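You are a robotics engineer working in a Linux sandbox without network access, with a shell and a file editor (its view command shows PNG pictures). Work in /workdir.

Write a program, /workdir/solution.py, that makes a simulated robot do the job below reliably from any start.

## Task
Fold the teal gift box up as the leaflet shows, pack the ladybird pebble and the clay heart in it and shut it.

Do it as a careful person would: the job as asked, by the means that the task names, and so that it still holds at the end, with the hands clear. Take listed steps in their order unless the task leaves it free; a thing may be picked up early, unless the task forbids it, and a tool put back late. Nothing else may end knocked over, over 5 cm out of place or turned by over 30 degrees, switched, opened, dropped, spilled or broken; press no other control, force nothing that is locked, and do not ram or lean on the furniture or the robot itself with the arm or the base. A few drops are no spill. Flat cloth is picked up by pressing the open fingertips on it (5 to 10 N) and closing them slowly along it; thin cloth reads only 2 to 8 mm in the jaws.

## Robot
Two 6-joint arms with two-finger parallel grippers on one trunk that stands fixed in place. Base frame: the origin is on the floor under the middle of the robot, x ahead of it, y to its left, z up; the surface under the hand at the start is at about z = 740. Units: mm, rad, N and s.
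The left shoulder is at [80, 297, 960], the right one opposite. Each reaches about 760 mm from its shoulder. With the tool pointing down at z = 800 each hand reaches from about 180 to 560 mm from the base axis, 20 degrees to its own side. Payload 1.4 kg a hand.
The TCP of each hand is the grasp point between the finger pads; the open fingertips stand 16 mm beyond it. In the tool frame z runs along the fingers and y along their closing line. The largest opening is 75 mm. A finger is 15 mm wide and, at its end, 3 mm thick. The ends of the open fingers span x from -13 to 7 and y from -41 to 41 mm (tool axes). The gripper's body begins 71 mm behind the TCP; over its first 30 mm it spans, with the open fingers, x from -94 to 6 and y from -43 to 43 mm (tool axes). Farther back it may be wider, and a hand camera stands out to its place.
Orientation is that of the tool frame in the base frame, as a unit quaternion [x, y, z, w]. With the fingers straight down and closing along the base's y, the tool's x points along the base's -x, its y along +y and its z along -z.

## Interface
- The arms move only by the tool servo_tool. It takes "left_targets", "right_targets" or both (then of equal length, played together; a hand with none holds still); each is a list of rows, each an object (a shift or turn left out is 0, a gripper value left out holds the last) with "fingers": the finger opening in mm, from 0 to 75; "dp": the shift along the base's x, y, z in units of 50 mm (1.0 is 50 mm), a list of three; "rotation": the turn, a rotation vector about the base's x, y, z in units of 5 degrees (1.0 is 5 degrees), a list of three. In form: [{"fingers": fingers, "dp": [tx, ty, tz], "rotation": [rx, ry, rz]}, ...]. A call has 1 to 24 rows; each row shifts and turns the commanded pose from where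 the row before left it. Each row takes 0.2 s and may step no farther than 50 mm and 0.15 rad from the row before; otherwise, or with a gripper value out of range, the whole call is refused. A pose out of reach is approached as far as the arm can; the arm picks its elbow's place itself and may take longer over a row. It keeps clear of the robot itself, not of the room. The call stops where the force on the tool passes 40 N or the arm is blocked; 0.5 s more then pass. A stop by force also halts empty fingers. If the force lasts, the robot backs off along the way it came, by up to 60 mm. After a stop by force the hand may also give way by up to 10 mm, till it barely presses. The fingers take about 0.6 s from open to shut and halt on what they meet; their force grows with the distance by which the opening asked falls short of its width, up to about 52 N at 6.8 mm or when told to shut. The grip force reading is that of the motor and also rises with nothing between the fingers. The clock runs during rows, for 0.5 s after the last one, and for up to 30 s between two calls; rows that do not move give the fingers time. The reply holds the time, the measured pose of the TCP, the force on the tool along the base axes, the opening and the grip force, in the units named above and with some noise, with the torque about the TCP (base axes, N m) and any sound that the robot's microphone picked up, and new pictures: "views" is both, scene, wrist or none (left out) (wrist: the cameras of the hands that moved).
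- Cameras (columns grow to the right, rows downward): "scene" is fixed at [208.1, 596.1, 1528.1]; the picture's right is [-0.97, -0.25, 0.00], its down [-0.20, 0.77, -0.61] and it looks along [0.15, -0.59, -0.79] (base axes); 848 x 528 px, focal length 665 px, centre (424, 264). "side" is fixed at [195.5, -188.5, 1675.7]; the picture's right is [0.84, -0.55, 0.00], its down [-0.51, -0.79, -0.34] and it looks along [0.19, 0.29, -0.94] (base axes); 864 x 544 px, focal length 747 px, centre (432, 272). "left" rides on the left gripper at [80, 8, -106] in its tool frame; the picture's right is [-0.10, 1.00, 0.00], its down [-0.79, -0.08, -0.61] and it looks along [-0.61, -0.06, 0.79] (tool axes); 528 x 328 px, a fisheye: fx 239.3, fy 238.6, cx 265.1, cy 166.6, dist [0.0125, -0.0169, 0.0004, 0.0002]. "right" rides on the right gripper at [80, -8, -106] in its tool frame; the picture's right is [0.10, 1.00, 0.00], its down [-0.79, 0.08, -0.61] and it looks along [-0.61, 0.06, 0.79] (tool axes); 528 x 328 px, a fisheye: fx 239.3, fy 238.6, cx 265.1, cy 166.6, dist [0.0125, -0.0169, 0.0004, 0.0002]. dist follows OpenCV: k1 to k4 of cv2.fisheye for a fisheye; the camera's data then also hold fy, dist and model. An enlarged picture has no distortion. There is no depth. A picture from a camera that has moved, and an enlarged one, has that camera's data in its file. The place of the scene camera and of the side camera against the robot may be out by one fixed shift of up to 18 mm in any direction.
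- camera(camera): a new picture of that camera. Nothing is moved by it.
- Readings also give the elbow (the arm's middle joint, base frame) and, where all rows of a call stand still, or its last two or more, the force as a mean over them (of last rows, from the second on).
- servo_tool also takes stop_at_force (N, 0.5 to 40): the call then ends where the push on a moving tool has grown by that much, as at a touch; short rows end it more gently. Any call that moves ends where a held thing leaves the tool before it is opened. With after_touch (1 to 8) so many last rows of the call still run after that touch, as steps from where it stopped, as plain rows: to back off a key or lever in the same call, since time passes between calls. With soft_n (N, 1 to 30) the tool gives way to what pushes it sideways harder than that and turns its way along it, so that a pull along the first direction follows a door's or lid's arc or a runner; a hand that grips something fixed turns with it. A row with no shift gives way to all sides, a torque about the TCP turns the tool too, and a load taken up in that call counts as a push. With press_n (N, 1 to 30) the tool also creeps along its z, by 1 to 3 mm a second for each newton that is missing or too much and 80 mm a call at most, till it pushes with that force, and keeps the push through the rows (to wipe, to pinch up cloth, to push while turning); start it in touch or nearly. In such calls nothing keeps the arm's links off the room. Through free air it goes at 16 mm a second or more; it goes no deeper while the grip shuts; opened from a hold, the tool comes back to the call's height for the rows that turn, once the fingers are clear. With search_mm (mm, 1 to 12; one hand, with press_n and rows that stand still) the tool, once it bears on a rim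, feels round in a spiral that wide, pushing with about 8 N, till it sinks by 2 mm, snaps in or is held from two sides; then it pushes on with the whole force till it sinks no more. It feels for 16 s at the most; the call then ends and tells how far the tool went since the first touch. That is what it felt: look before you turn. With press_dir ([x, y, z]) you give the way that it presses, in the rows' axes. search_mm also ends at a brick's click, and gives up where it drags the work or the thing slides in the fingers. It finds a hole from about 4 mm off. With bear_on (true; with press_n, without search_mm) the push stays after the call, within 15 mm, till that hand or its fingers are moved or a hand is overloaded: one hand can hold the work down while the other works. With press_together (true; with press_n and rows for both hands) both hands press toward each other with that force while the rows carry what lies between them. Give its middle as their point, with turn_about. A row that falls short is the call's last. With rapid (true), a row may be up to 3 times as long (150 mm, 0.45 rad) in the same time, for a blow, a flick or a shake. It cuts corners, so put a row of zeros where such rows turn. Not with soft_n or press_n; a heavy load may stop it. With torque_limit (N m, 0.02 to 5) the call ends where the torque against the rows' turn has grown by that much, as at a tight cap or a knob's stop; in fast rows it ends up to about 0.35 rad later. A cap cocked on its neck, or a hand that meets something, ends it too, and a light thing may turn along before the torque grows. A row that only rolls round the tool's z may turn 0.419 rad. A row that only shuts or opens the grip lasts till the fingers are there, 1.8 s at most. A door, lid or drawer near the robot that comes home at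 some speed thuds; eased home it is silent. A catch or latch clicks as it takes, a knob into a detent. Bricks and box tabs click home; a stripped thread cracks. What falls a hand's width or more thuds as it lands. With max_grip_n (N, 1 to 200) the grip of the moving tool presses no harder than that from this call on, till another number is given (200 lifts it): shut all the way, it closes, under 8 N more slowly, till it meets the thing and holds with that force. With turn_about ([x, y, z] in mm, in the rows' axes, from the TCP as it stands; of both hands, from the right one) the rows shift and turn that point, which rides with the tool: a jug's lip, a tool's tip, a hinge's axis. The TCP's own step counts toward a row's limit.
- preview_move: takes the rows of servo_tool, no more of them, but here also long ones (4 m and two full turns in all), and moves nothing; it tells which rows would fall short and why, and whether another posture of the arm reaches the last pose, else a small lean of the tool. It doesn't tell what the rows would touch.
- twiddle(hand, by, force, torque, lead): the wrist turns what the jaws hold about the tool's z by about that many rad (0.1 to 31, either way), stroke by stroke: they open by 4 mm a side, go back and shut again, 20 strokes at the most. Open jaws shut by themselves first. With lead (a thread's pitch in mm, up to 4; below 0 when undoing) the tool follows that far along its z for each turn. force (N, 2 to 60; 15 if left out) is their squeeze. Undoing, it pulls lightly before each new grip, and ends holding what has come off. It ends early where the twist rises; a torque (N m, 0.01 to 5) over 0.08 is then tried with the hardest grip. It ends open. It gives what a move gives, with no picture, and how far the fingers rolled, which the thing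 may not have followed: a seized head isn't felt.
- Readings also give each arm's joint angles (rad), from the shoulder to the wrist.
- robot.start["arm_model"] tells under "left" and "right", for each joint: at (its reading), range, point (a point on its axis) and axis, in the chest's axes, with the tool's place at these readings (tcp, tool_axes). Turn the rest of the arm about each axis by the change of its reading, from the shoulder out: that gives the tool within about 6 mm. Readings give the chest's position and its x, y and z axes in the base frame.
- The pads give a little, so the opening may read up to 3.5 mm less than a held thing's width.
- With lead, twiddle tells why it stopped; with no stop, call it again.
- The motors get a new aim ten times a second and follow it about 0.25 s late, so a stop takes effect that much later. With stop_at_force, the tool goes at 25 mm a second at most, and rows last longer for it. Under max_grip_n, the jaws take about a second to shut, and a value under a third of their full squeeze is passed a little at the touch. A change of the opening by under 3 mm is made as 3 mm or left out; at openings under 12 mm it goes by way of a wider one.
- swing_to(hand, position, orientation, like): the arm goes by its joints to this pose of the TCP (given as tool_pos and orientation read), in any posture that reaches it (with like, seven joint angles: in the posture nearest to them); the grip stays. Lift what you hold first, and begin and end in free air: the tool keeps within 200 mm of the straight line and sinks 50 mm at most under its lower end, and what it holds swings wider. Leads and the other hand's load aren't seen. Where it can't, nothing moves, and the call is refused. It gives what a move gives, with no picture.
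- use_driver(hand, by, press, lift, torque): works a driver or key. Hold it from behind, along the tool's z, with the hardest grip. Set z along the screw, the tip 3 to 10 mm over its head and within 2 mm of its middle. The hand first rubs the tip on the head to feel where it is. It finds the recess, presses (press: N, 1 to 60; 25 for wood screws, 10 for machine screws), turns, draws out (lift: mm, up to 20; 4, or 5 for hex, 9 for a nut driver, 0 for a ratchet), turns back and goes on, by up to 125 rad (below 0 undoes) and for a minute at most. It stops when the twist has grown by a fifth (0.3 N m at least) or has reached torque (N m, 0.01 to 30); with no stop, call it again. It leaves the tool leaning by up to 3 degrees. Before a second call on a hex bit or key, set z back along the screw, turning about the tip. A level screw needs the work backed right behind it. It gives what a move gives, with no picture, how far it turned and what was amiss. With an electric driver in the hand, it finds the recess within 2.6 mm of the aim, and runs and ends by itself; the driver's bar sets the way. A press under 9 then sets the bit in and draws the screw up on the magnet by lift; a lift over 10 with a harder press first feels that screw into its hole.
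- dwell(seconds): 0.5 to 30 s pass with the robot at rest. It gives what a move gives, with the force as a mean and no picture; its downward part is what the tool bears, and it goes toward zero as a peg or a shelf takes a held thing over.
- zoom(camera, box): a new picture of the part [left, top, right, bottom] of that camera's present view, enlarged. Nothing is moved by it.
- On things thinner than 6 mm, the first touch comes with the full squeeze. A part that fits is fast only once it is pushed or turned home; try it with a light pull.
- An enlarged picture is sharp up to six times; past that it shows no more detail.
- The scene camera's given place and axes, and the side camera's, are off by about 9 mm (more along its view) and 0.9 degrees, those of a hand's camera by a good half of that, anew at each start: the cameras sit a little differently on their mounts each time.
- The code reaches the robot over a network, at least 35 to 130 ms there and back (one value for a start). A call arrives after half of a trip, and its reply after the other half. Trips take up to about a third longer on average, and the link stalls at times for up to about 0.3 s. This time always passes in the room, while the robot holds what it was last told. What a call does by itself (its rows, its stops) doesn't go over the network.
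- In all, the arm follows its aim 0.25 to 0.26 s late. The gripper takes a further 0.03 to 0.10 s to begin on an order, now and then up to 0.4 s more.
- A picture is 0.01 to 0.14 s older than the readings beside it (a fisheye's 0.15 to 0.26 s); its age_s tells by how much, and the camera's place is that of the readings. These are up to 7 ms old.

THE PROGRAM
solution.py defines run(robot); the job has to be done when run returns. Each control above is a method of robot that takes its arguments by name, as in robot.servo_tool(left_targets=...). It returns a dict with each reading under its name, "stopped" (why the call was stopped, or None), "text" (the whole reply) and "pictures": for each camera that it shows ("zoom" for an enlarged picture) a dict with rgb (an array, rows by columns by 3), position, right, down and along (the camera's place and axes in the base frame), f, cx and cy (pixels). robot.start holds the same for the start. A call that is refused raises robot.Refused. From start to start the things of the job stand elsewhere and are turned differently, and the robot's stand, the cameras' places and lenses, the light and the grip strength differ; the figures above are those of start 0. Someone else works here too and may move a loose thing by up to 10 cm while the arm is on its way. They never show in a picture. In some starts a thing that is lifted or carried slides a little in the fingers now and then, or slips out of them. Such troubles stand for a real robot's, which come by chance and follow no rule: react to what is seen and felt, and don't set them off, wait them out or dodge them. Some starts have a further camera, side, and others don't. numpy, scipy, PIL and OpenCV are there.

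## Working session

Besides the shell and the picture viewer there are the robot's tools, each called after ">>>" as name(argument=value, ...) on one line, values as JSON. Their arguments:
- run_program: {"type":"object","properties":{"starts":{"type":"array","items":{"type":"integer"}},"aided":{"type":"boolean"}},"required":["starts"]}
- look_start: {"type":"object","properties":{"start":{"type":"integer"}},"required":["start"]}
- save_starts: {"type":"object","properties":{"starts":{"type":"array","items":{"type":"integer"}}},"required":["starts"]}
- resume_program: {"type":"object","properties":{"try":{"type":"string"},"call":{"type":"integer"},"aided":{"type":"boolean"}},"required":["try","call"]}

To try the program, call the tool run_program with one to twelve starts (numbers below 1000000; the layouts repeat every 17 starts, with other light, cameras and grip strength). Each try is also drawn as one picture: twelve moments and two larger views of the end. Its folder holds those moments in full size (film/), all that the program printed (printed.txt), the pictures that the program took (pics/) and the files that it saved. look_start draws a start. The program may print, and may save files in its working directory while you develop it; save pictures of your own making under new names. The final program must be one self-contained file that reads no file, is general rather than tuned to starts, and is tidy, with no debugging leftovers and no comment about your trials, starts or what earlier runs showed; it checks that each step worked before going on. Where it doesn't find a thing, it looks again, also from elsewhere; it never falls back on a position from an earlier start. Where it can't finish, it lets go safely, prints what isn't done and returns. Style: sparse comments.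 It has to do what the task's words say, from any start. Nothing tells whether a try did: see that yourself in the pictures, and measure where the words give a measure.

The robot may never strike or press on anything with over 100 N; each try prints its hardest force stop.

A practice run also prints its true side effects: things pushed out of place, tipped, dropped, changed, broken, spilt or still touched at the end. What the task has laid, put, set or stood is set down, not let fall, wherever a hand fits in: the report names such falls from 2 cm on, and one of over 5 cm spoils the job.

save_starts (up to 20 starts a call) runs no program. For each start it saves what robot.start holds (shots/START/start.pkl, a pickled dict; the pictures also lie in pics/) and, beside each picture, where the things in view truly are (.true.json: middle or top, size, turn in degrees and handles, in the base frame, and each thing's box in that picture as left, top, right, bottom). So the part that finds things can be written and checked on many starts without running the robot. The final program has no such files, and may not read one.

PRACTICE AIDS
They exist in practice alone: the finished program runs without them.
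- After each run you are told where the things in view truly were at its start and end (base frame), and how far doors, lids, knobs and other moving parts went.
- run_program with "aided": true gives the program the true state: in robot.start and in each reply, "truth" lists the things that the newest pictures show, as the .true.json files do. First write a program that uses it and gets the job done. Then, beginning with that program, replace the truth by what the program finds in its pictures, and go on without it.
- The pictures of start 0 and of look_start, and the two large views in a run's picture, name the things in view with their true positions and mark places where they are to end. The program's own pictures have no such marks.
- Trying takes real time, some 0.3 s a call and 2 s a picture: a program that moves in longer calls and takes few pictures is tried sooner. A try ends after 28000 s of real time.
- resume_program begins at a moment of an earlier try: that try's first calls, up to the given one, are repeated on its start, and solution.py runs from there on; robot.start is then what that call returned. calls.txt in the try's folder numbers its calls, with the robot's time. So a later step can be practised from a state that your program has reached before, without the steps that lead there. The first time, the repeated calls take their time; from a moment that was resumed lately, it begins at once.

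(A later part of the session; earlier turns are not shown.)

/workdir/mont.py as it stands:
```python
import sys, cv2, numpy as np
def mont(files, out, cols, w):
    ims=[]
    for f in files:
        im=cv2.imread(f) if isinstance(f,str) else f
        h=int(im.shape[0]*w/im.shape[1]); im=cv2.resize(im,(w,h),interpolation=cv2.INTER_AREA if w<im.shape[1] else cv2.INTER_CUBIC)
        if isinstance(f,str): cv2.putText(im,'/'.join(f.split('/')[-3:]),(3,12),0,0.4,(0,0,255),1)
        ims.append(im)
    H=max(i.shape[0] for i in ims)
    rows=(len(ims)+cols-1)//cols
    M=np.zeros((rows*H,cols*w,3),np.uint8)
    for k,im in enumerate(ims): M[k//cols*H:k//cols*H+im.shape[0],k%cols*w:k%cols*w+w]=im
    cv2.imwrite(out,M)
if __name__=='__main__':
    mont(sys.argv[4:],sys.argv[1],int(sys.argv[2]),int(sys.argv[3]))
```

>>> resume_program(try="106_start31", call=527, aided=true)

```text
start 31: the program ran to its end; ended at 982 s after 33 calls; force stops 0; side effects: gift box left roll is still touched; picture: runs/108_start31/film.png
truly, at the start (base frame, mm): teal gift box middle [399.0, 114.0, 741.0], turned -90.0 degrees; ladybird pebble middle [596.0, 260.0, 751.0], turned -159.0 degrees; teal gift box inside top [403.0, 114.0, 743.0], turned -90.0 degrees; clay heart middle [479.0, -266.0, 748.0], turned 64.0 degrees; teal gift box left wall top middle [400.0, 262.0, 741.0], turned to -0.0 degrees (shut 90.0, open 0.0); teal gift box left front ear middle [322.0, 216.0, 741.0], turned to -0.0 degrees (shut 90.0, open 0.0); teal gift box left outer wall middle [400.0, 228.0, 741.0], turned to -0.0 degrees (shut 90.0, open 0.0); teal gift box left inner wall middle [400.0, 295.0, 741.0], turned to -0.0 degrees (shut 90.0, open 0.0); teal gift box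 right inner wall middle [399.0, -67.0, 741.0], turned to -0.0 degrees (shut 90.0, open 0.0); teal gift box right wall top middle [399.0, -34.0, 741.0], turned to -0.0 degrees (shut 90.0, open 0.0); teal gift box right front ear middle [321.0, 13.0, 741.0], turned to -0.0 degrees (shut 90.0, open 0.0); teal gift box right outer wall middle [399.0, 0.0, 741.0], turned to -0.0 degrees (shut 90.0, open 0.0); teal gift box left back ear middle [478.0, 215.0, 741.0], turned to 0.0 degrees (shut 90.0, open 0.0); teal gift box front wall middle [320.0, 114.0, 741.0], turned to 0.0 degrees (shut 90.0, open 0.0); teal gift box right back ear middle [477.0, 13.0, 741.0], turned to 0.0 degrees (shut 90.0, open 0.0); teal gift box back wall middle [479.0, 114.0, 741.0], turned to -0.0 degrees (shut 90.0, open 0.0)
truly, at the end (base frame, mm): teal gift box middle [428.0, 6.0, 741.0], turned -91.0 degrees; ladybird pebble middle [429.0, 31.0, 754.0], turned -179.0 degrees; teal gift box inside top [432.0, 6.0, 743.0], turned -91.0 degrees; clay heart middle [426.0, -24.0, 751.0], turned -40.0 degrees; teal gift box left wall top middle [429.0, 85.0, 802.0], turned to 91.1 degrees (shut 90.0, open 0.0); teal gift box left outer wall middle [429.0, 89.0, 772.0], turned to 90.4 degrees (shut 90.0, open 0.0); teal gift box left lid wing middle [431.0, 77.0, 778.0], turned to 92.6 degrees (shut 90.0, open 0.0); teal gift box left inner wall middle [429.0, 82.0, 773.0], turned to 89.0 degrees (shut 90.0, open 0.0); teal gift box lid middle [428.0, 6.0, 800.0], turned to 91.5 degrees (shut 90.0, open 0.0); teal gift box tuck flap middle [381.0, 7.0, 771.0], turned to 88.1 degrees (shut 90.0, open 0.0); teal gift box front wall middle [378.0, 7.0, 772.0], turned to 89.2 degrees (shut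 90.0, open 0.0); teal gift box right wall top middle [426.0, -75.0, 802.0], turned to 90.9 degrees (shut 90.0, open 0.0); teal gift box back wall middle [476.0, 5.0, 772.0], turned to 91.2 degrees (shut 90.0, open 0.0); teal gift box right lid wing middle [428.0, -65.0, 778.0], turned to 94.3 degrees (shut 90.0, open 0.0); teal gift box right front ear middle [398.0, -74.0, 771.0], turned to 89.4 degrees (shut 90.0, open 0.0); teal gift box right inner wall middle [426.0, -71.0, 773.0], turned to 88.4 degrees (shut 90.0, open 0.0)
truly, parts that move: teal gift box left wall top turns from 90 (shut) to 0 (open) degrees: -0 at the start, -0 to 91.1 on the way, 91.1 at the end; teal gift box left front ear turns from 90 (shut) to 0 (open) degrees: -0 at the start, -0 to 90.3 on the way, 90.3 at the end; teal gift box left outer wall turns from 90 (shut) to 0 (open) degrees: -0 at the start, -0 to 90.5 on the way, 90.4 at the end; teal gift box left inner wall turns from 90 (shut) to 0 (open) degrees: -0 at the start, -0 to 90.4 on the way, 89 at the end; teal gift box right inner wall turns from 90 (shut) to 0 (open) degrees: -0 at the start, -0 to 88.4 on the way, 88.4 at the end; teal gift box right wall top turns from 90 (shut) to 0 (open) degrees: -0 at the start, -0 to 91 on the way, 90.9 at the end; teal gift box right front ear turns from 90 (shut) to 0 (open) degrees: -0 at the start, -0 to 89.5 on the way, 89.4 at the end; teal gift box right outer wall turns from 90 (shut) to 0 (open) degrees: -0 at the start, -0 to 89.5 on the way, 89.5 at the end
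```

```bash
cd /workdir && d=$(ls -d runs/108*); cut -c1-190 $d/out.txt; rm -f v/m.png; python3 mont.py v/m.png 4 450 $(ls $d/p*_c.jpg | sed -n '1p;3p;5p;7p')
```

```text
534 main [415.3   6.  -91.3]  | err [ 1.   0.2 -0.2]  sh 0.91  
539 [  0.   34.4 145.1] e [ 4.  -8.1 -0.3] off [0. 0. 0.] F [ 0.7 -2.   5.3] ff [ 0.  -0.  -4.2] 35 35.9 back=90 lid=10 tuck=114
541 [  0.   18.8 137.1] e [ 1.9  2.1 -8.7] off [-2.8  5.7  0.2] F [-2.3  1.8  1.6] ff [ 0.   0.8 -4.1] 34 32.4 back=90 lid=10 tuck=133
543 [  0.    5.8 126.2] e [ 1.5 11.6  1.1] off [-4.2  4.2  6.3] F [-1.   4.1  3.3] ff [ 0.   1.4 -3.9] 35 33.1 back=91 lid=11 tuck=132
545 [  0.   -4.8 114.3] e [ 0.6 11.3  6.9] off [-5.2 -3.9  5.5] F [-0.9  3.3  2.4] ff [ 0.   1.6 -4. ] 36 34.7 back=91 lid=19 tuck=131
547 [  0.  -12.5 100.9] e [-0.4  1.8  3.9] off [ -5.6 -11.9   0.7] F [-1.   2.6  3.3] ff [ 0.   1.8 -4.2] 38 36.3 back=91 lid=38 tuck=126
549 [  0.  -16.8  86.4] e [-0.6 -3.1  2.4] off [ -5.3 -13.2  -2.1] F [-0.8  0.9  3.7] ff [ 0.   2.5 -4. ] 40 39.8 back=91 lid=54 tuck=121
551 [  0.  -17.6  71.7] e [ 0.2 -1.3  4.3] off [ -4.9 -11.   -3.8] F [ 1.2 -1.4  4.5] ff [ 0.   3.2 -3.4] 44 43.3 back=91 lid=63 tuck=122
   # 551 shut R p [  0.2 -18.9  76. ] err [5.1 9.7 8.1] F [ 1.2 -1.4  4.5] o 43.3 g 2.0
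553   shut [428.0, 6.0, 741.0] -91.0 0 lid=63 tuck=122 feR=90
   # 556 shut R p [  1.3 -35.6  60.7] err [ 1.3  4.6 -2. ] F [-0.5  1.  13.5] o 74.9 g 0.1
558   shut [428.0, 6.0, 741.0] -91.0 0 lid=92 tuck=88 feR=89
560   end [428.0, 6.0, 741.0] -91.0 0 lid=92 tuck=88 tL=91 feR=89
```

View /workdir/v/m.png

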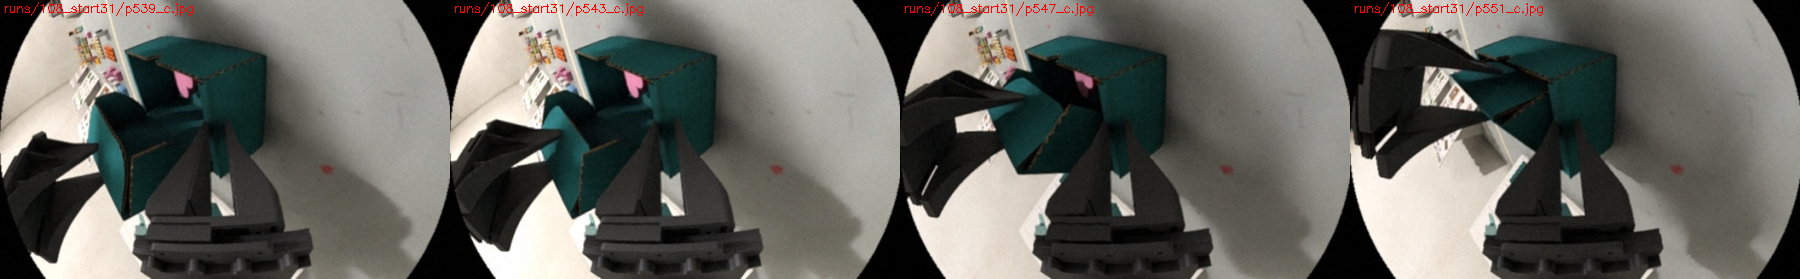

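```bash
cd /workdir && wc -l src/* && cat dev/x2.py && cat build.sh && cat src/d_hands.py
```

```text
  214 src/a_arm.py
   91 src/b_box.py
  172 src/c_view.py
   98 src/c_world.py
  145 src/d_hands.py
  154 src/d_sight.py
  303 src/e_job.py
  305 src/f_job.py
   12 src/g_run.py
 1494 total
def main(j):
    j.lean_on(-1); j.look()
    go=j.go; first=[1]
    def g(side,*path,**kw):
        if len(path)<8 or not first: return go(side,*path,**kw)
        first.clear(); n=len(path)-18; go(side,*path[:n-3],**kw); off=np.zeros(3)
        for k in range(n-3,len(path),3):
            go(side,*[(shifted(T,*off),*r) for T,*r in path[k:k+3]],**kw,views='wrist'); j.snap('c',-1,quiet=True); A=j.robot.true_angles(); e=(j.pose(1)-path[k+2][0])[:3,3]
            print(j.robot.n,path[k+2][0][:3,3],'e',e,'off',off,'F',j.box[:3,:3].T@j.robot.last['right_wrist_force'],'ff',path[k+2][1],round(path[k+2][2]),j.arms[1].opening,fmt({k:A[k] for k in A if k in('lid','tuck','back')}))
            off=np.clip(off-0.7*e,-20,20)
    j.go=g; j.shut(1); j.snap('end')
#!/bin/bash
cat src/*.py dev/dbg.py "$@" > solution.py; python3 -c "import ast;ast.parse(open('solution.py').read())"


class Hands:
    """Moves the fingertips through poses given in the frame of the box."""

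    def __init__(self, robot):
        self.robot = robot
        self.arms = {side: Arm(name, robot.start) for side, name in NAME.items()}
        self.place = np.zeros(3)
        self.angles = dict.fromkeys(HINGES, 0.0)
        self.clicks = 0
        self.bearing, self.adrift = None, set()

    @property
    def box(self):
        return on_table(*self.place)

    def call(self, name, **arguments):
        reply = getattr(self.robot, name)(**arguments)
        for arm in self.arms.values():
            arm.read(reply)
        self.clicks += "click" in reply["text"]
        return reply

    def aim(self, side):
        return inv(self.box) @ self.arms[side].aim

    def pose(self, side):
        return inv(self.box) @ self.arms[side].pose

    def play(self, targets, carrying=False, **options):
        """targets: per side, equally many pairs of command and opening."""
        done = 0
        if self.bearing in targets:
            self.bearing = None
        while done < (count := max(map(len, targets.values()))):
            rows = {NAME[side] + "_targets": [self.arms[side].row(*t) for t in pairs[done:done + 24]] for side, pairs in targets.items()}
            reply = self.call("servo_tool", **rows, **options)
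            why = reply["stopped"] or "out of reach" * ("out of reach" in reply["text"])
            slip = re.search(r"row (\d+).*left the tool", reply["text"])
            done += int(slip[1]) if slip else 24
            if why:
                self.adrift = set(NAME)
            if why and (carrying or not slip):
                for arm in self.arms.values():
                    if reply["stopped"] or arm.name + "_targets" in rows:
                        arm.settle()
                self.bearing = None
                raise Trouble(f"a move was cut short ({why})")
            for side, arm in self.arms.items():
                if slip and side != self.bearing:
                    pairs = targets.get(side, [(arm.command, None)] * count)
                    targets[side], arm.command = pairs[:done] + pairs[done - 1:done] * 2 + pairs[done - 1:], arm.reading

    def move(self, paths, step=25, **options):
        """paths: per side, poses or (pose, load) or (pose, load, opening); the hands keep in step."""
        targets = {side: [] for side in paths}
        for k in range(max(map(len, paths.values()))):
            legs, count = [], 1
            for side, path in paths.items():
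                point, arm = path[min(k, len(path) - 1)], self.arms[side]
                T, load, *opening = point if isinstance(point, tuple) else (point, (0, 0, 0))
                A, B = arm.aim, self.box @ T
                F, G = arm.load, (np.r_[load, 0, 0, 0][:6].reshape(2, 3) @ self.box[:3, :3].T).ravel()
                turn = norm(rotvec(B[:3, :3] @ A[:3, :3].T))
                count = max(count, norm((B - A)[:3, 3]) / step, turn / 0.12 + norm((G - F)[:3]) / 5)
                legs.append((side, A, B, F, G, opening[0] if opening else None))
            for side, A, B, F, G, opening in legs:
                targets[side] += [(self.arms[side].target(blend(A, B, s), F + s * (G - F)), opening) for s in steps(0, 1, 1 / count)[1:]]
        self.play(targets, **options)

    def go(self, side, *path, **options):
        self.move({side: path}, **options)

    def room(self, side, postures, opening=0, carrying=False, alone=False):
        """How far the arm stays from everything, for each posture and each of its balls."""
        balls = np.array([self.arms[side].balls(q, opening, carrying) for q in postures])
        P, other = balls[..., :3], self.arms[-side]
        things = self.obstacles if alone else np.r_[self.obstacles, other.balls(other.aim_q, other.opening) + (0, 0, 0, 8)]
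        frames = folded(self.angles)
        gaps = [panel.distance(apply(inv(self.box @ frames[name]), P)) for name, panel in PANELS.items()]
        gaps += [P[..., 2] - TABLE, np.maximum(P[..., 0] - 170, P[..., 2] - 900)]
        gaps += [(norm(P[:, :, None] - things[:, :3], axis=-1) - things[:, 3]).min(-1)]
        return np.min(gaps, 0) - balls[..., 3]

    def route(self, side, goal, opening, carrying):
        """The shortest clear chain of postures to goal, by way of up to two others."""
        arm = self.arms[side]
        ends = [arm.aim_q, arm.posture(goal)]
        if ends[1] is None:
            raise Trouble(f"the {arm.name} arm can't reach {np.round(goal[:3, 3])}")
        first, last = self.room(side, ends, opening, carrying)
        span = lambda a, b: norm((a - b) * (400, 400, 350, 250, 200, 110), axis=-1)

        @cache
        def lack(i, k):
            qs = nodes[i] + np.outer(steps(0, 1, 18 / (1 + span(nodes[i], nodes[k]))), nodes[k] - nodes[i])
            need = np.minimum(first - 8 + 0.08 * span(qs, ends[0])[:, None], last - 8 + 0.08 * span(qs, ends[1])[:, None])
            return max(0, (np.minimum(need, 18) - self.room(side, qs, opening, carrying)).max())

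        nodes, near = list(ends), ([], [])
        if not lack(0, 1):
            return ends
        for T, group in zip((arm.aim, goal), near):
            for back, out, up in product((0, 70), (0, 70, 170), (0, 50, 120, 200)):
                q = arm.posture(shifted(T, -back, -side * out, up))
                if q is not None:
                    group.append(len(nodes))
                    nodes.append(q)
        chains = sorted(((0, i, k, 1) for i, k in product(*near)), key=lambda c: sum(span(nodes[i], nodes[k]) for i, k in zip(c, c[1:])))
        for slack in (0, 6, 12, 20):
            for chain in chains:
                if all(lack(chain[i], chain[i + 1]) <= slack for i in (0, 2, 1)):
                    return [nodes[i] for i in chain]
        raise Trouble(f"the {arm.name} arm has no clear way")

    def swing(self, side, goal, opening=None, carrying=False):
        """A free move, evenly in all joints."""
        arm, targets = self.arms[side], []
        chain = self.route(side, self.box @ goal, max(arm.opening, opening or 0), carrying)
        for start, end in zip(chain, chain[1:]):
            A, B = arm.true(start)[0], arm.true(end)[0]
            count = 1 + 1.1 * max(norm((B - A)[:3, 3]) / 34, norm(rotvec(B[:3, :3] @ A[:3, :3].T)) / 0.12, np.abs(end - start).max() / 0.12)
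            targets += [(arm.target(arm.true(start + s * (end - start))[0], np.zeros(6)), opening) for s in [*steps(0, 1, 1 / count)[1:], 1]]
        self.play({side: targets}, carrying)

    def bear(self, side, force):
        """Has the robot itself keep up this hand's push, whatever stops the other hand."""
        self.call("servo_tool", **{NAME[side] + "_targets": [{}] * 3}, press_n=force, press_dir=[0, 0, -1], bear_on=True)
        self.bearing = side
        self.adrift.add(side)

    def resync(self, side):
        """Stops and bearing shift the robot's commanded pose; this sets it back to the known one."""
        arm = self.arms[side]
        turn = Rotation.from_matrix(arm.command[:3, :3]).as_quat()
        with suppress(self.robot.Refused):
            self.call("swing_to", hand=arm.name, position=arm.command[:3, 3].tolist(), orientation=turn.tolist(), like=np.insert(arm.q, 2, 0).tolist())
            self.adrift.remove(side)

    def grip(self, side, opening, force=200):
        self.play({side: [(None, opening)] * 4}, max_grip_n=force)

    def wait(self, seconds):
        self.call("dwell", seconds=seconds)
```

```bash
cd /workdir && cat src/e_job.py
```

```text
WALLS = ("front", "back")
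SIDE_SPOTS = [(side * 128, 0) for side in NAME]
LOW_SPOTS = SIDE_SPOTS + [(side * x, y) for side in NAME for x, y in ((180, -10), (180, 34), (100, -78), (40, -85))]
SPOTS = LOW_SPOTS + [(side * x, y) for side in NAME for x, y in ((100, 78), (98, 163), (30, 232))]
EAR_WAYS = {
    "back": (((1, -0.25, 1), FRONTWARD), ((0.7, -0.75, 1), (-0.8, -1, 0))),
    "front": (((0.7, -0.3, 1), OUTWARD), ((0.7, 0.05, 1), OUTWARD)),
}


class Folder(Eyes):
    """The single moves that slide and fold the card."""

    def stroke(self, change, spots):
        """Finds two spots and ways to hold the hands for sliding the blank by change."""
        places = [on_table(*self.place + s * change) for s in steps(0, 1, 1 / max(2, norm(change[:2]) / 14 + abs(change[2]) / 6))]
        tracks = [np.array([apply(B, [*spot, CARD + 1]) for B in places]) for spot in spots]
        tracks = [t for t in tracks if t[:, 0].min() > max(self.table.near_edge + 15, 250)]
        start = self.place

        @cache
        def way(side, i):
            for wrist, camera in (((-0.1, -0.45 * side, 1), (-0.3, -side, 0)), ((-0.35, -0.3 * side, 1), (-1, -0.7 * side, 0)), ((0.1, -0.7 * side, 1), (0.2, -side, 0))):
                path, fits = [tool(p, wrist, camera) for p in tracks[i]], True
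                for s in (0, 1, 0.5):
                    q = self.arms[side].posture(shifted(path[int(s * (len(path) - 1))], 0, 0, 25)) if fits else None
                    self.place = start + s * change
                    fits = q is not None and self.room(side, [q], alone=True).min() > 12
                self.place = start
                if fits:
                    return [inv(self.box) @ T for T in path]

        strain = lambda side, i: np.max(norm(tracks[i][:, :2] - (420, -170 * side), axis=1)) ** 2
        pairs = [(l, r) for l, r in product(range(len(tracks)), repeat=2) if (tracks[l] - tracks[r])[:, 1].min() > 130 and norm(tracks[l][0] - tracks[r][0]) > 190]
        for l, r in sorted(pairs, key=lambda p: strain(-1, p[0]) + strain(1, p[1])):
            if way(-1, l) and way(1, r):
                return {-1: way(-1, l), 1: way(1, r)}

    def slide(self, goal, spots):
        """Presses both hands' tips on the flat card and slides it toward goal."""
        turn = wrap(goal[2] - self.place[2])
        for parts in range(int(abs(turn) / 70) + 1, 9):
            change = turned(goal, self.place[2] + turn / parts) - self.place
            paths = self.stroke(change, spots)
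            if paths:
                break
        else:
            raise Trouble("the blank lies out of reach")
        press = np.array([0, 0, -7.0])
        for side, p in paths.items():
            self.swing(side, shifted(p[0], 0, 0, 30), 0)
        self.move({side: [shifted(p[0], 0, 0, 8), p[0], (p[0], press)] for side, p in paths.items()}, step=15)
        for side, p in paths.items():
            ways = [unit((B - A)[:3, 3]) for A, B in zip(p, p[1:])]
            p = [(shifted(T, *4 * way), press + 3.2 * way) for T, way in zip(p[1:], ways)]
            paths[side] = p + [p[-1], p[-1][0], shifted(p[-1][0], 0, 0, 12), shifted(p[-1][0], 0, 0, 30)]
        self.move(paths)
        self.place = self.place + change

    def rest(self, *sides):
        for side in sides or NAME:
            self.visit(side, ((240, -20, 150), (0.45, -0.1, 1), FRONTWARD), 0)
            if side in self.adrift:
                self.resync(side)

    def hold(self, side, spot, opening, wrist, force=26):
        """Pins the card down with parted fingertips, so that it can't turn either."""
        T = tool((*spot, CARD + 2), wrist, OUTWARD, side)
        if not self.arms[side].load.any():
            self.swing(side, shifted(backed(T, 15), 0, 0, 20), opening)
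            self.go(side, shifted(T, 0, 0, 8), T, (T, -force * UP), step=15)

    def let_go(self, side):
        T = self.aim(side)
        self.go(side, T, shifted(backed(T, 15), 0, 0, 20))

    def prise(self, side, name, edge, by, lean=0, gap=4.0, skew=0):
        """One finger presses the card down behind the crease, the other grips the flap's cut edge, and the hand rolls."""
        panel = PANELS[name]
        camera = side * OUTWARD if panel.out[1] else FRONTWARD
        edge = np.array([*edge, CARD])
        upright = tool(edge + 5.5 * sin(lean) * UP, cos(lean) * UP + sin(lean) * camera, camera)

        def rolled(a, span, at_heel, at_edge, push=0, gap=0):
            heel = edge - (span - gap - 3) * panel.out
            T = turn_about(heel, panel.axis, a - 2.4) @ turn_about(edge, UP, skew) @ shifted(upright, *(gap - span / 2) * panel.out)
            return T, np.r_[-(at_heel + at_edge) * UP - push * panel.out, np.cross(heel - T[:3, 3], (at_edge - at_heel) * UP)]

        T, load = rolled(0, 75, 20, 6, gap=gap)
        self.swing(side, shifted(T, 0, 0, 25), 75)
        self.go(side, shifted(T, 0, 0, 6), T, (T, load), step=10)
        span = 74 - gap
        self.go(side, *[(*rolled(0, span, 23, 4, 3), 0)] * 5, max_grip_n=14)
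        with suppress(Trouble):
            for a in steps(6, by, 6):
                self.go(side, *[(*rolled(b, span - b / 10, 28, -3, 4), 0) for b in (a - 4, a - 2, a)], max_grip_n=16)
                self.show("prise", side)
                if self.arms[side].opening < 50:
                    break
            self.wait(1.5)
        self.snap("prise", side)
        T, load = self.aim(side), rolled(a, span, 25, -3, 3)[1]
        self.go(side, (T, load / 2, 75), (T, load / 4), T, shifted(backed(T, 15), 0, 0, 20), max_grip_n=200)

    def wall_path(self, name, point, wrist, end, forces, bite, openings=(0, 0)):
        """A finger hooks the card's edge at point and then follows its outer face round the wall's hinge."""
        out = PANELS[name].out
        way = lambda a: cos(a) * out + sin(a) * UP
        origin, radius = PANELS[name].hinge + point[0] * OUTWARD, abs(point[1]) - 49
        T, start, path = tool((0, 0, 0), wrist, OUTWARD), self.angles[name], []
        slant = np.degrees(np.arctan2(wrist[2], wrist @ out))
        for a in steps(start, end, min(6, 800 / radius)):
            finger, opening = max(a, slant), round(np.interp(a, (60, 110), openings) / 5) * 5
            tip = origin + radius * way(a) - bite * way(finger) + np.interp(a - slant, (0, 90), (0 if opening else 4, 1.5)) * way(finger - 90)
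            tip[2] = max(tip[2], 4)
            tip += T[:3, 1] * np.sign(T[:3, 1] @ way(slant + 90)) * opening / 2
            path.append((shifted(T, *tip), np.interp(a, (start, start + 20, 100), (0, *forces)) * way(finger + 85), opening))
        return shifted(path[0][0], *8 * out), path

    def swing_wall(self, *how):
        before, path = self.wall_path(*how)
        self.swing(1, backed(before, 35), path[0][2])
        self.go(1, before, *path)
        self.wait(8)
        self.snap("wall")
        back = [T for T, *_ in path[:-13:-1]]
        self.go(1, *back, backed(back[-1], 40))

    def ear_path(self, side, wall):
        """A fingertip takes the ear round low down, where the push has little leverage on the wall."""
        name, sign = (wall + " ear", side), PANELS[wall].out[1]
        first, last = (tool((0, 0, 0), *way, side) for way in EAR_WAYS[wall])
        path = []
        for a in steps(self.angles[name] - 15, 162, 10):
            lean = min(self.angles[wall], 78) + np.interp(a, (-15, 15, 90, 150), (0, 10, 2, -6))
            T = blend(first, last, np.interp(a, (15, 125), (0, 1)))
            ear = folded({wall: lean, name: a})[name]
            push = ear[:3, 2]
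            tip = apply(ear, (side * 114, sign * 63, 0)) - push * (np.abs(push @ T[:3, :2]) @ (5.5, 2.7))
            path.append((shifted(T, *tip), push * np.interp(a - self.angles[name], (0, 20, 70), (0, 3, 1.8))))
        return path

    def fold_ear(self, side, wall):
        path = self.ear_path(side, wall)
        self.swing(side, shifted(backed(path[0][0], 30), *16 * PANELS[wall].out), 0)
        self.go(side, shifted(path[0][0], *10 * PANELS[wall].out), *path, step=12)
        self.wait(4)
        self.snap("ear", side)
        back = [T for T, _ in path[:-11:-1]]
        self.go(side, *back, backed(back[-1], 30))

    def roll_path(self, side):
        """One finger stands the side flap up and takes its edge round over the ears, while the other backs the outer wall."""
        names = [(part, side) for part in ("outer", "top", "inner")]
        start = np.array([self.angles[name] for name in names])
        bite, keys = np.interp(start[1:].sum(), (25, 70), (12, 45)), []  # the leading tip's place, the fingers' slant and forward lean, the opening, the push
        for outer in [start[0], *steps(start[0] + 8, 84, 8)]:
            angles = np.r_[outer, start[1:] + 9 * (outer > start[0])]
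            edge, slant = apply(folded(dict(zip(names, angles)))[names[2]], (side * 210.7, 6, 0)), max(angles.sum(), 55)
            x, z = side * edge[0] - bite * cos(slant) + 3 * sin(slant), max(edge[2] - bite * sin(slant) - 3 * cos(slant), 5)
            keys.append((x, 6 + outer / 5, z, 55, 34 + outer / 12, np.interp(outer, (40, 84), (0, 56)), *1.6 * (outer > start[0]) * np.array([-sin(slant), cos(slant)])))
        keys += [(46, 26, 88, 62, 42, 64, -1.5, -1), (38, 32, 68, 64, 44, 64, 0, -2), (38, 32, 60, 66, 45, 54, 0, -2), (41, 32, 46, 70, 45, 50, 0, -2),
                 (50, 32, 28, 80, 46, 38, 0, -1), (60, 32, 18, 90, 46, 28, 0, 0)]
        path = []
        for x, y, z, slant, lean, opening, *push in keys:
            middle = x + opening / 2 * sin(slant), y, z - opening / 2 * cos(slant)
            T = tool(middle, (cos(slant), -sin(lean) / cos(lean), sin(slant)), FRONTWARD, side)
            path.append((T, (side * push[0], 0, push[1]), opening))
        return path

    def brace(self, side, walls, bias=0):
        """The fingers' slanted backs bear on the ears' edges and draw them in, which stands the long walls up."""
        def spots(s, x):
            frames = folded({**self.angles, **{wall: self.angles[wall] * (1 - s) + 91 * s for wall in walls}})
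            return np.array([apply(frames[wall + " ear", side], (side * x, (166.5 - 0.6 * x) * PANELS[wall].out[1], 1.5)) for wall in walls])

        x, path = min(range(109, 120), key=lambda x: abs(np.ptp(spots(0, x)[:, 1]) - 78)), []
        shy = 0.3 * ("front" not in walls)  # keeps clear of the lid's wing
        hand = tool((0, 0, 0), (sin(48), 0.1 - shy, cos(48)), (0, -shy, 1), side) @ frame([15.7, 0, 13])
        for s in [*steps(0, 1, 0.15), 1, 1]:
            path.append((shifted(hand, *spots(s, x).mean(0) + (0, bias, 0)), -(5 + 4 * s) * len(walls) * UP, np.clip(np.ptp(spots(s, x)[:, 1]) - 3, 0, 75)))
        self.swing(side, shifted(path[0][0], 0, 0, 25), path[0][2])
        self.go(side, shifted(path[0][0], 0, 0, 6), path[0][0], *path, step=10)

    def steady(self, side, force=6, y=-14, lean=43):
        """Takes hold of a finished side wall."""
        T = tool((79.6, y, 43), (0, -sin(lean), cos(lean)), FRONTWARD, side)
        self.swing(side, shifted(T, 0, -12, 42), 30)
        self.go(side, T, T, step=15)
        self.grip(side, 0, 25)
        self.go(side, (T, (0, 0, -force)))

    def drag(self, side, place):
        """Moves the tray by a finished side wall."""
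        self.steady(side, 0, 15, 35)
        T = inv(self.box) @ on_table(*place) @ self.aim(side)
        self.go(side, T, T, step=12)
        self.place = np.array(place, float)
        self.release(side)

    def release(self, side):
        T = self.aim(side)
        self.go(side, T, T)
        self.grip(side, 30)
        self.go(side, shifted(T, 0, -5, 15), shifted(T, 0, -15, 48), step=15)

    def roll(self, side):
        path = self.roll_path(side)
        before = shifted(path[0][0], 14 * side, 0, 0)
        self.swing(side, backed(before, 30), 0)
        self.go(side, before, *path, step=10)
        self.show("roll", side); self.snap("roll", side, -side)
        self.latch(side)

    def latch(self, side):
        """The palm presses the rolled wall's ridge while the jaws rock its foot across the slot, till the tab clicks."""
        def astride(tilt, force=0, opening=None):
            T = tool((76 + 85 * tilt, 32, 13 if force else 18), (-tilt, -sin(46), cos(46)), FRONTWARD, side)
            return T, np.r_[-force * UP, np.cross(85 * T[:3, 2], force * UP)], opening

        clicks, holder = self.clicks, (self.aim(-side), self.arms[-side].load)
        self.go(side, *[astride(0.05, 0, 20)] * 3, *[astride(0.08, 0, 12)] * 4)
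        tilts = (self.arms[side].opening - 7) / 65 + steps(0.015, -0.06, 0.0035)
        for force in (23, 25, 25, 27, 27, 29, 31, 33):
            try:
                self.go(side, astride(tilts[0], 5), *[astride(tilt, force) for tilt in tilts])
            except Trouble:
                self.move({side: [astride(tilts[-1], 5)], -side: [holder]})
            self.show("latch", side); self.snap("latch", -side)
            tilts = tilts[::-1]
            if self.clicks > clicks:
                break
        self.go(side, *[astride(0.03, 24)] * 8)
        self.go(side, astride(0.02), *[astride(0.02, 0, 26)] * 3, shifted(astride(0.02)[0], 0, 0, 62))

    def bend_tuck(self, side, end):
        """Pinches the tuck flap and tips it forward; then the upper finger alone takes it on round."""
        def hand(tuck, lid, force=0):
            follow = np.interp(tuck, (0, 84, 150), (0, 84, 60))
            opening = 3 + 34 * sin(tuck - follow)
            T = folded({**self.angles, "lid": lid, "tuck": tuck})["tuck"] @ turn_about(np.array([0, 237, 0]), OUTWARD, follow - tuck)
            pinch = np.interp(tuck, (65, 84), (1, 0))
            push = np.r_[(1 - pinch) * np.array([0, -cos(max(tuck + lid, 108)), -sin(max(tuck + lid, 108))]) + pinch * np.array([0, 0.45, 0]), 33 * pinch, 0, 0]
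            return T @ tool((32, 237, opening / 2), (sin(40), cos(40), 0), OUTWARD, side), force * push, opening if tuck > 84 else None

        T = hand(self.angles["tuck"], self.angles["lid"])[0]
        self.swing(side, backed(T, 48), 36)
        self.go(side, T, T, step=20)
        self.grip(side, 0, 30)
        self.go(side, *[hand(a, -3, np.interp(a, (84, end), (6, 4))) for a in steps(self.angles["tuck"], end, 6)])
        self.wait(4)
        self.show("tuck", side); self.snap("tuck", side, -side)
        path = [hand(a, -3)[0] for a in steps(end, 110, 8)]
        self.go(side, *path, shifted(path[-1], 0, 0, 15), shifted(backed(path[-1], 55), 0, 0, 10), step=12)

    def fold_wing(self, side, end):
        """One finger takes the wing round, then the jaws squeeze it against the lid."""
        lid = folded(self.angles)["lid"]

        def hand(a, opening):
            return lid @ tool((74 + 33 * cos(a), 146, 34 * sin(a) - 3 * cos(a) - opening / 2), (sin(72), cos(72), 0), OUTWARD, side)

        push = lambda a: np.interp(a, (0, 25, 110, 140), (0, 2.8, 2.8, 0)) * np.array([-side * sin(a), -cos(a), 0])
        path = [(hand(a, opening), push(a), opening) for a in steps(self.angles["wing", side], end, 10) for opening in [np.interp(a, (100, 170), (55, 8))]]
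        self.swing(side, shifted(backed(path[0][0], 25), 0, 20, 0), 55)
        self.go(side, shifted(path[0][0], 0, 10, 0), *path, step=12)
        self.wait(4)
        self.show("wing", side); self.snap("wing", side, -side)
        back = [(T, (0, 0, 0), opening) for T, _, opening in path[:-10:-1]]
        self.go(side, *back, backed(back[-1][0], 45))

    def lean_on(self, side):
        """Sets the parted fingertips on a side wall's outer corner, clear of the lid's way."""
        T = tool((80.5, -10, 59.5), (sin(48), -0.1, cos(48)), FRONTWARD, side)
        self.swing(side, backed(T, 35), 12)
        self.go(side, shifted(T, 3 * side, 0, 8), shifted(T, 2 * side, 0, 0), (T, (0, 0, -6)), (T, (-3 * side, 0, -18)), step=10)

    def shut(self, side):
        """One fingertip curls the tuck flap in while the other brings the lid down."""
        def hand(heel, lean, opening):
            return tool(heel - opening / 2 * np.array([0, cos(lean), sin(lean)]), (0.5, -sin(lean), cos(lean)), OUTWARD, side)

        lid, tuck, path = self.angles["lid"], self.angles["tuck"], []
        for lid, curl in [*product([lid], steps(tuck, 118, 6)), *product(steps(lid, 69, 4)[1:], [118])]:
            frames, lean = folded({**self.angles, "lid": lid, "tuck": curl}), np.interp(lid, (25, 69), (10, 30)) + (118 - curl) / 8
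            front = apply(frames["tuck"], (0, 240, -0.5))
            opening = apply(inv(frames["lid"]), front)[2] / cos(lid - lean) + max(0, 112 - curl) / 3
            heel = front + opening * np.array([0, cos(lean), sin(lean)])
            push = frames["lid"][:3, :3] @ (0, -np.interp(curl, (tuck, 118), (1, 4.2)), np.interp(lid, (20, 50), (0, 2)) * (curl > 112))
            path.append((hand(heel, lean, opening), push, opening))
        self.swing(side, shifted(path[0][0], 0, 0, 30), path[0][2])
        self.go(side, shifted(path[0][0], 0, 0, 6), *path, step=12)
        self.show("shut", side); self.snap("shut", side, -side)
        path = []
        for lid in steps(69, 93, 1):
            lean, wide = np.interp(lid, (69, 73), (30, -2)), np.interp(lid, (69, 71, 74), (opening, opening + 5, 75))
            path.append((hand(apply(turn_about(np.array([0, 49, 62.5]), OUTWARD, lid - 69), heel), lean, wide), (0, 0, -4), wide))
        self.go(side, *path, (path[-1][0], (0, 0, -12)))
        self.wait(8)
        self.show("shut", side); self.snap("shut", side, -side)
        self.go(side, path[-1][0], shifted(path[-1][0], 0, -10, 70))
```

```bash
cd /workdir && cat src/f_job.py src/g_run.py
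```

```text
class Job(Folder):
    """The steps in their order, each one checked and tried again where need be."""

    def ensure(self, done, action, *arguments, tries=4):
        why = "it didn't work out"
        for attempt in range(tries):
            try:
                if done():
                    return
                self.attempt = attempt
                action(*arguments)
            except Trouble as trouble:
                why = trouble
                print("trouble:", trouble)
                self.recover()
        if not done():
            raise Trouble(why)

    def clear_hands(self):
        for side, arm in self.arms.items():
            if self.aim(side)[2, 3] < 140:
                with suppress(Trouble):
                    self.go(side, *[(self.aim(side), (0, 0, 0), min(75, arm.opening + 12))] * 4, max_grip_n=200)
                    self.go(side, backed(self.aim(side), 40), shifted(backed(self.aim(side), 50), 0, 0, 20))
            with suppress(Trouble):
                self.rest(side)

    def recover(self):
        self.clear_hands()
        with suppress(Trouble):
            self.look({name: angle for name, angle in self.angles.items() if angle > 3})

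    def plan_places(self):
        """Where the back wall is raised, with the lid still flat, and where the rest is folded."""
        def squeeze(angles, place, room):
            return 6 * max(0, room - self.table.margin(corners(angles, place)).min(), self.table.near_edge + 65 - place[0])

        places = [STATION + (x, y, 0) for x, y in product(range(-120, 61, 10), range(-80, 81, 10))]
        self.station = min(places, key=lambda p: norm((p - STATION - (20, 0, 0)) * (5, 1, 0)) + squeeze({"back": 90}, p, 60))
        yaws = steps(self.place[2], STATION[2], 15)
        self.outset = min((p for p in places if p[0] + 0.4 * p[1] < 372), key=lambda p: norm(p - self.station) + max(squeeze({}, turned(p, yaw), 20) for yaw in yaws))

    def leeway(self, P):
        """How far these points lie from where the card and the hands will pass."""
        places = [*np.linspace(self.place, self.outset, 5), self.station] + [turned(self.outset, yaw) for yaw in steps(self.place[2], STATION[2], 10)]
        card = np.concatenate([dots({}, place) for place in places])[:, :2]
        x, y, _ = np.abs(apply(inv(on_table(*self.station)), np.c_[P, 0 * P[:, 0]]) + (0, 65, 0)).T
        return np.minimum(KDTree(card).query(P)[0] - 12, np.maximum(x - 310, y - 85))

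    def parking(self, item, free):
        P = Table.GRID[::2, ::2, :2].reshape(-1, 2)
        side = -1 if item.place[1] > 0 else 1
        P = P[(P[:, 0] > max(self.table.near_edge + 50, 290)) & (norm(P - self.arms[side].point[0, :2], axis=1) < 540)]
        merit = np.minimum(np.minimum(free(P), self.table.margin(P) + 25), 62) - 0.02 * norm(P - (470, -300 * side), axis=1)
        return P[merit.argmax()]

    def grasps(self, item, leans):
        near = -1 if item.place[1] > 0 else 1
        for side, (x, y, turn), lean in product((near, -near), item.grips, leans):
            hand = tool((-2 * sin(lean), 0, 6), (sin(lean), 0, cos(lean)), OUTWARD)
            poses = [on_table(*item.place) @ frame((x, y, 0), rot(np.radians(turn + flip) * UP)) @ hand for flip in (0, 180)]
            for T in sorted(poses, key=lambda T: T[:2, 0] @ (1, side)):
                if self.roomy(side, [T, shifted(T, 0, 0, 50)], 66):
                    yield side, lean, T

    def carry(self, item, side, start, end, height):
        """Picks the item up and sets it down again; poses are in the robot's frame."""
        arm, start, end = self.arms[side], inv(self.box) @ start, inv(self.box) @ end
        self.rest(-side)
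        self.swing(side, shifted(start, 0, 0, 45), 66)
        self.go(side, start, start, step=12)
        self.grip(side, 0, 24)
        if not 33 < arm.opening < 52:
            raise Trouble(f"the {item.name} wasn't caught")
        self.go(side, shifted(start, 0, 0, 25), step=12, carrying=True)
        item.place = np.r_[(self.box @ end)[:2, 3], 0]
        self.swing(side, backed(end, height), carrying=True)
        self.go(side, backed(end, 6), end, (end, (0, 0, -2)), step=10, carrying=True)
        self.show("carry", side); self.snap("carry", side)
        self.go(side, *[(end, (0, 0, 0), arm.opening + 11)] * 4, backed(end, height), step=12, max_grip_n=200)

    def out_of_way(self, item):
        self.find(item)
        return self.leeway(item.place[None, :2])[0] > 40

    def park(self, item, free):
        x, y = self.parking(item, free)
        for (side, lean, T), turn in product(list(self.grasps(item, (0, 20, 32, 43))), (150, 120, 90, 60)):
            camera = np.array([cos(turn), -side * sin(turn), 0])
            end = tool((x, y, T[2, 3]), cos(lean) * UP + sin(lean) * camera, camera)
            if self.roomy(side, [end, backed(end, 40)], 66):
                return self.carry(item, side, T, end, 30)
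        raise Trouble(f"the {item.name} is out of reach")

    def pack(self, item, slot):
        self.find(item)
        for side, lean, T in self.grasps(item, (32, 22)):
            return self.carry(item, side, T, self.box @ tool((26 * slot, 2, 9 + (32 - lean) / 3), (0, -sin(32), cos(32)), FRONTWARD), 85)
        self.park(item, lambda P: norm(P - self.place[:2], axis=1) - 160)

    def packed(self, item):
        """Looks into the tray for an item that ought to lie there."""
        if item.place is None or (np.abs(apply(inv(self.box), item.place)[:2]) > (76, 49)).any():
            return False
        side = min(NAME, key=lambda side: abs(self.aim(side)[0, 3]))
        self.swing(side, tool((-20, -25, 130), (0.35, -0.2, 1), OUTWARD, side), 0)
        self.look()
        floor = apply(self.box, list(product(range(-72, 73, 2), range(-46, 47, 2), [14])))
        view = self.view(side, floor)
        self.snap("inside", side); self.note(item.name, 4 * sample(np.uint8(item.colour(view.rgb)), view.project(floor), 0).sum())
        return sample(np.uint8(item.colour(view.rgb)), view.project(floor), 0).sum() > 100

    def lies_at(self, goal, tolerance):
        return norm((self.place - goal)[:2] * (1, 0.7)) < tolerance and abs(wrap(self.place[2] - goal[2])) < tolerance / 3

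    def bring(self, goal, spots, tolerance, tries=10):
        def push():
            miss = np.r_[goal[:2] - self.place[:2], wrap(goal[2] - self.place[2])]
            level = turned(goal, self.place[2])
            cramped = abs(miss[2]) > 25 and norm(level - self.place) > 35 and self.table.margin(apply(self.box, PIVOT))[0] < 235
            self.clear_hands()
            if self.locked(1):
                self.drag(1, goal)
            else:
                self.slide(level if cramped else goal + np.clip(0.2 * miss, -8, 8) * (1, 1, 0.4), spots)
            self.rest()
            self.look(spread=(40, 40, 18))

        self.ensure(lambda: self.lies_at(goal, tolerance), push, tries=tries)

    def centre(self):
        with suppress(Trouble):
            self.bring(self.station, SIDE_SPOTS, 14, 2)

    def raise_back(self):
        self.hold(-1, (165, 18), 40, (0.75, 0, 1), 20)
        if self.angles["back"] < 6:
            self.prise(1, "back", (95, 107), 33, gap=3.5, skew=-5)
            self.rest(1)
            self.look({"back": 12})
        if self.angles["back"] > 5:
            self.swing_wall("back", (80, 195), (0.8, -0.1, 1), 138, (1.5, 1.2), 12)
            self.rest(1)
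            self.look({"back": 77, "lid": 0, ("wing", 1): 0}, {"back": 40}, {})

    def raise_front(self):
        self.centre()
        if self.angles["front"] < 7:
            self.prise(1, "front", (50, -110), 28 + 3 * self.attempt)
            self.rest(1)
            self.look({"front": 12})
        if self.angles["front"] > 6:
            self.hold(-1, (42, 23), 24, (0.5, -0.12, 1))
            self.swing_wall("front", (42, -110), (0.8, -0.25, 1), 132, (6, 3.5), 10, (75, 35))
            self.let_go(-1)
            self.rest()
            self.look({"front": 75}, {})

    def lift(self, side):
        return apply(folded(self.angles)["inner", side], (side * 210.7, 0, 0))[2]

    def lift_flap(self, side):
        self.prise(side, ("inner", side), (side * 210.7, -25), 42, 12, (5, 7, 3.5, 8)[self.attempt])
        self.rest(side)
        self.look({("inner", side): 16})

    def turn_ear(self, side, wall):
        self.centre()
        self.hold(-side, (35, -2), 38, (0.6, -0.03, 1))
        self.fold_ear(side, wall)
        self.rest(side)
        self.look({wall: min(self.angles[wall], 64), (wall + " ear", side): 97}, {(wall + " ear", side): 45}, {})

    def stand_walls(self, side):
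        for wall in WALLS:
            if self.angles[wall] < 69:
                self.brace(side, [wall])
                self.let_go(side)
        bias = -2
        for _ in range(3):
            self.rest(side)
            self.look(dict.fromkeys(WALLS, 73))
            self.brace(side, WALLS, bias)
            self.bear(side, 18)
            self.look(dict.fromkeys(WALLS, 88), {})
            if min(self.angles[wall] for wall in WALLS) > 83:
                return
            bias += 0.35 * (self.angles["front"] - self.angles["back"])
            self.let_go(side)
        raise Trouble("the long walls don't stand")

    def lock_side(self, side):
        self.centre()
        self.ensure(lambda: self.lift(side) > 7, self.lift_flap, side)
        if self.locked(-side):
            self.steady(-side)
            self.bear(-side, 6)
            self.look()
        else:
            self.stand_walls(-side)
        self.roll(side)
        self.rest(side)
        if self.locked(-side):
            self.release(-side)
        else:
            self.let_go(-side)
        self.rest()
        ears = {(wall + " ear", side): 90 for wall in WALLS}
        self.look({"front": 89, "back": 89, **ears, **flap(side, 90, 91, 89)}, *self.half_rolled(side))

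    def half_rolled(self, side):
        walls = {} if self.locked(-side) else dict.fromkeys(WALLS, 70)
        return [{**walls, **flap(side, *angles)} for angles in ((50, 30, 75), (50, 0, 78), (45, 5, 25), (10, 5, 80), (0, 0, 20))]

    def locked(self, side):
        outer, top, inner = (self.angles[name] for name in flap(side, 0, 0, 0))
        return outer > 82 and top + inner > 165

    def hold_tray(self, side):
        if not self.arms[side].load.any():
            self.steady(side, 15)
            self.look()

    def turn_tuck(self):
        self.hold_tray(-1)
        self.bend_tuck(1, 120 + 10 * self.attempt)
        self.rest(1)
        self.look({"lid": 0, "tuck": 70}, {"tuck": 100}, {"tuck": 30}, {})

    def turn_wing(self, side):
        self.hold_tray(-side)
        self.fold_wing(side, 165 + 2.5 * self.attempt)
        self.rest(side)
        self.look({"lid": 0, ("wing", side): 94}, {("wing", side): 50}, {})

    def shut_lid(self):
        self.lean_on(-1)
        self.look()
        self.shut(1)
        self.let_go(-1)
        self.rest()
        self.look({"lid": 91, "tuck": 89}, {"lid": 50}, {})

    def prepare(self):
        self.ensure(lambda: self.table, self.survey, tries=3)
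        self.plan_places()
        self.mark("survey")
        for item in self.items.values():
            with suppress(Trouble):
                self.ensure(lambda: self.out_of_way(item), self.park, item, self.leeway, tries=2)
        self.rest()
        self.look()
        self.mark("parked")
        self.bring(self.outset, SPOTS, 20)

    def raise_walls(self):
        self.ensure(lambda: self.angles["back"] > 62, self.raise_back)
        self.let_go(-1)
        self.rest()
        self.look({"back": 77})
        self.mark("back")
        self.bring(self.station, LOW_SPOTS, 10)
        self.mark("station")
        for side in NAME:
            self.ensure(lambda: self.lift(side) > 8, self.lift_flap, side)
        self.mark("flaps")
        self.ensure(lambda: self.angles["front"] > 62, self.raise_front)

    def turn_ears(self):
        for side in (1, -1):
            for wall in WALLS[::-1]:
                self.ensure(lambda: self.angles[wall + " ear", side] > 72, self.turn_ear, side, wall)
            self.let_go(-side)
            self.rest()
            self.look({wall: self.angles[wall] for wall in WALLS})

    def lock_sides(self):
        for side in (1, -1):
            self.ensure(lambda: self.locked(side), self.lock_side, side)
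            self.mark("lock" + NAME[side])

    def pack_items(self):
        self.centre()
        for slot, item in self.items.items():
            self.ensure(lambda: self.packed(item), self.pack, item, slot, tries=6)
        self.rest()
        self.look()

    def fold_lid(self):
        self.ensure(lambda: self.angles["tuck"] > 52, self.turn_tuck, tries=6)
        for side in (1, -1):
            self.ensure(lambda: self.angles["wing", side] > 88, self.turn_wing, side)
            self.release(-side)
            self.rest()
            self.look()

    def close(self):
        self.ensure(lambda: self.angles["lid"] > 86, self.shut_lid)

    STEPS = {
        prepare: "laying the blank ready", raise_walls: "raising the front and back walls", turn_ears: "folding the ears in",
        lock_sides: "locking the side walls", pack_items: "packing the pebble and the heart", fold_lid: "folding the lid's flaps", close: "shutting the lid",
    }


def run(robot):
    job, undone = Job(robot), dict(Job.STEPS)
    try:
        for step in Job.STEPS:
            step(job)
            del undone[step]
    except (Trouble, robot.Refused) as trouble:
        print(f"Stopped because {trouble}. Not done: {', '.join(undone.values())}.")
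        with suppress(robot.Refused):
            job.clear_hands()
```

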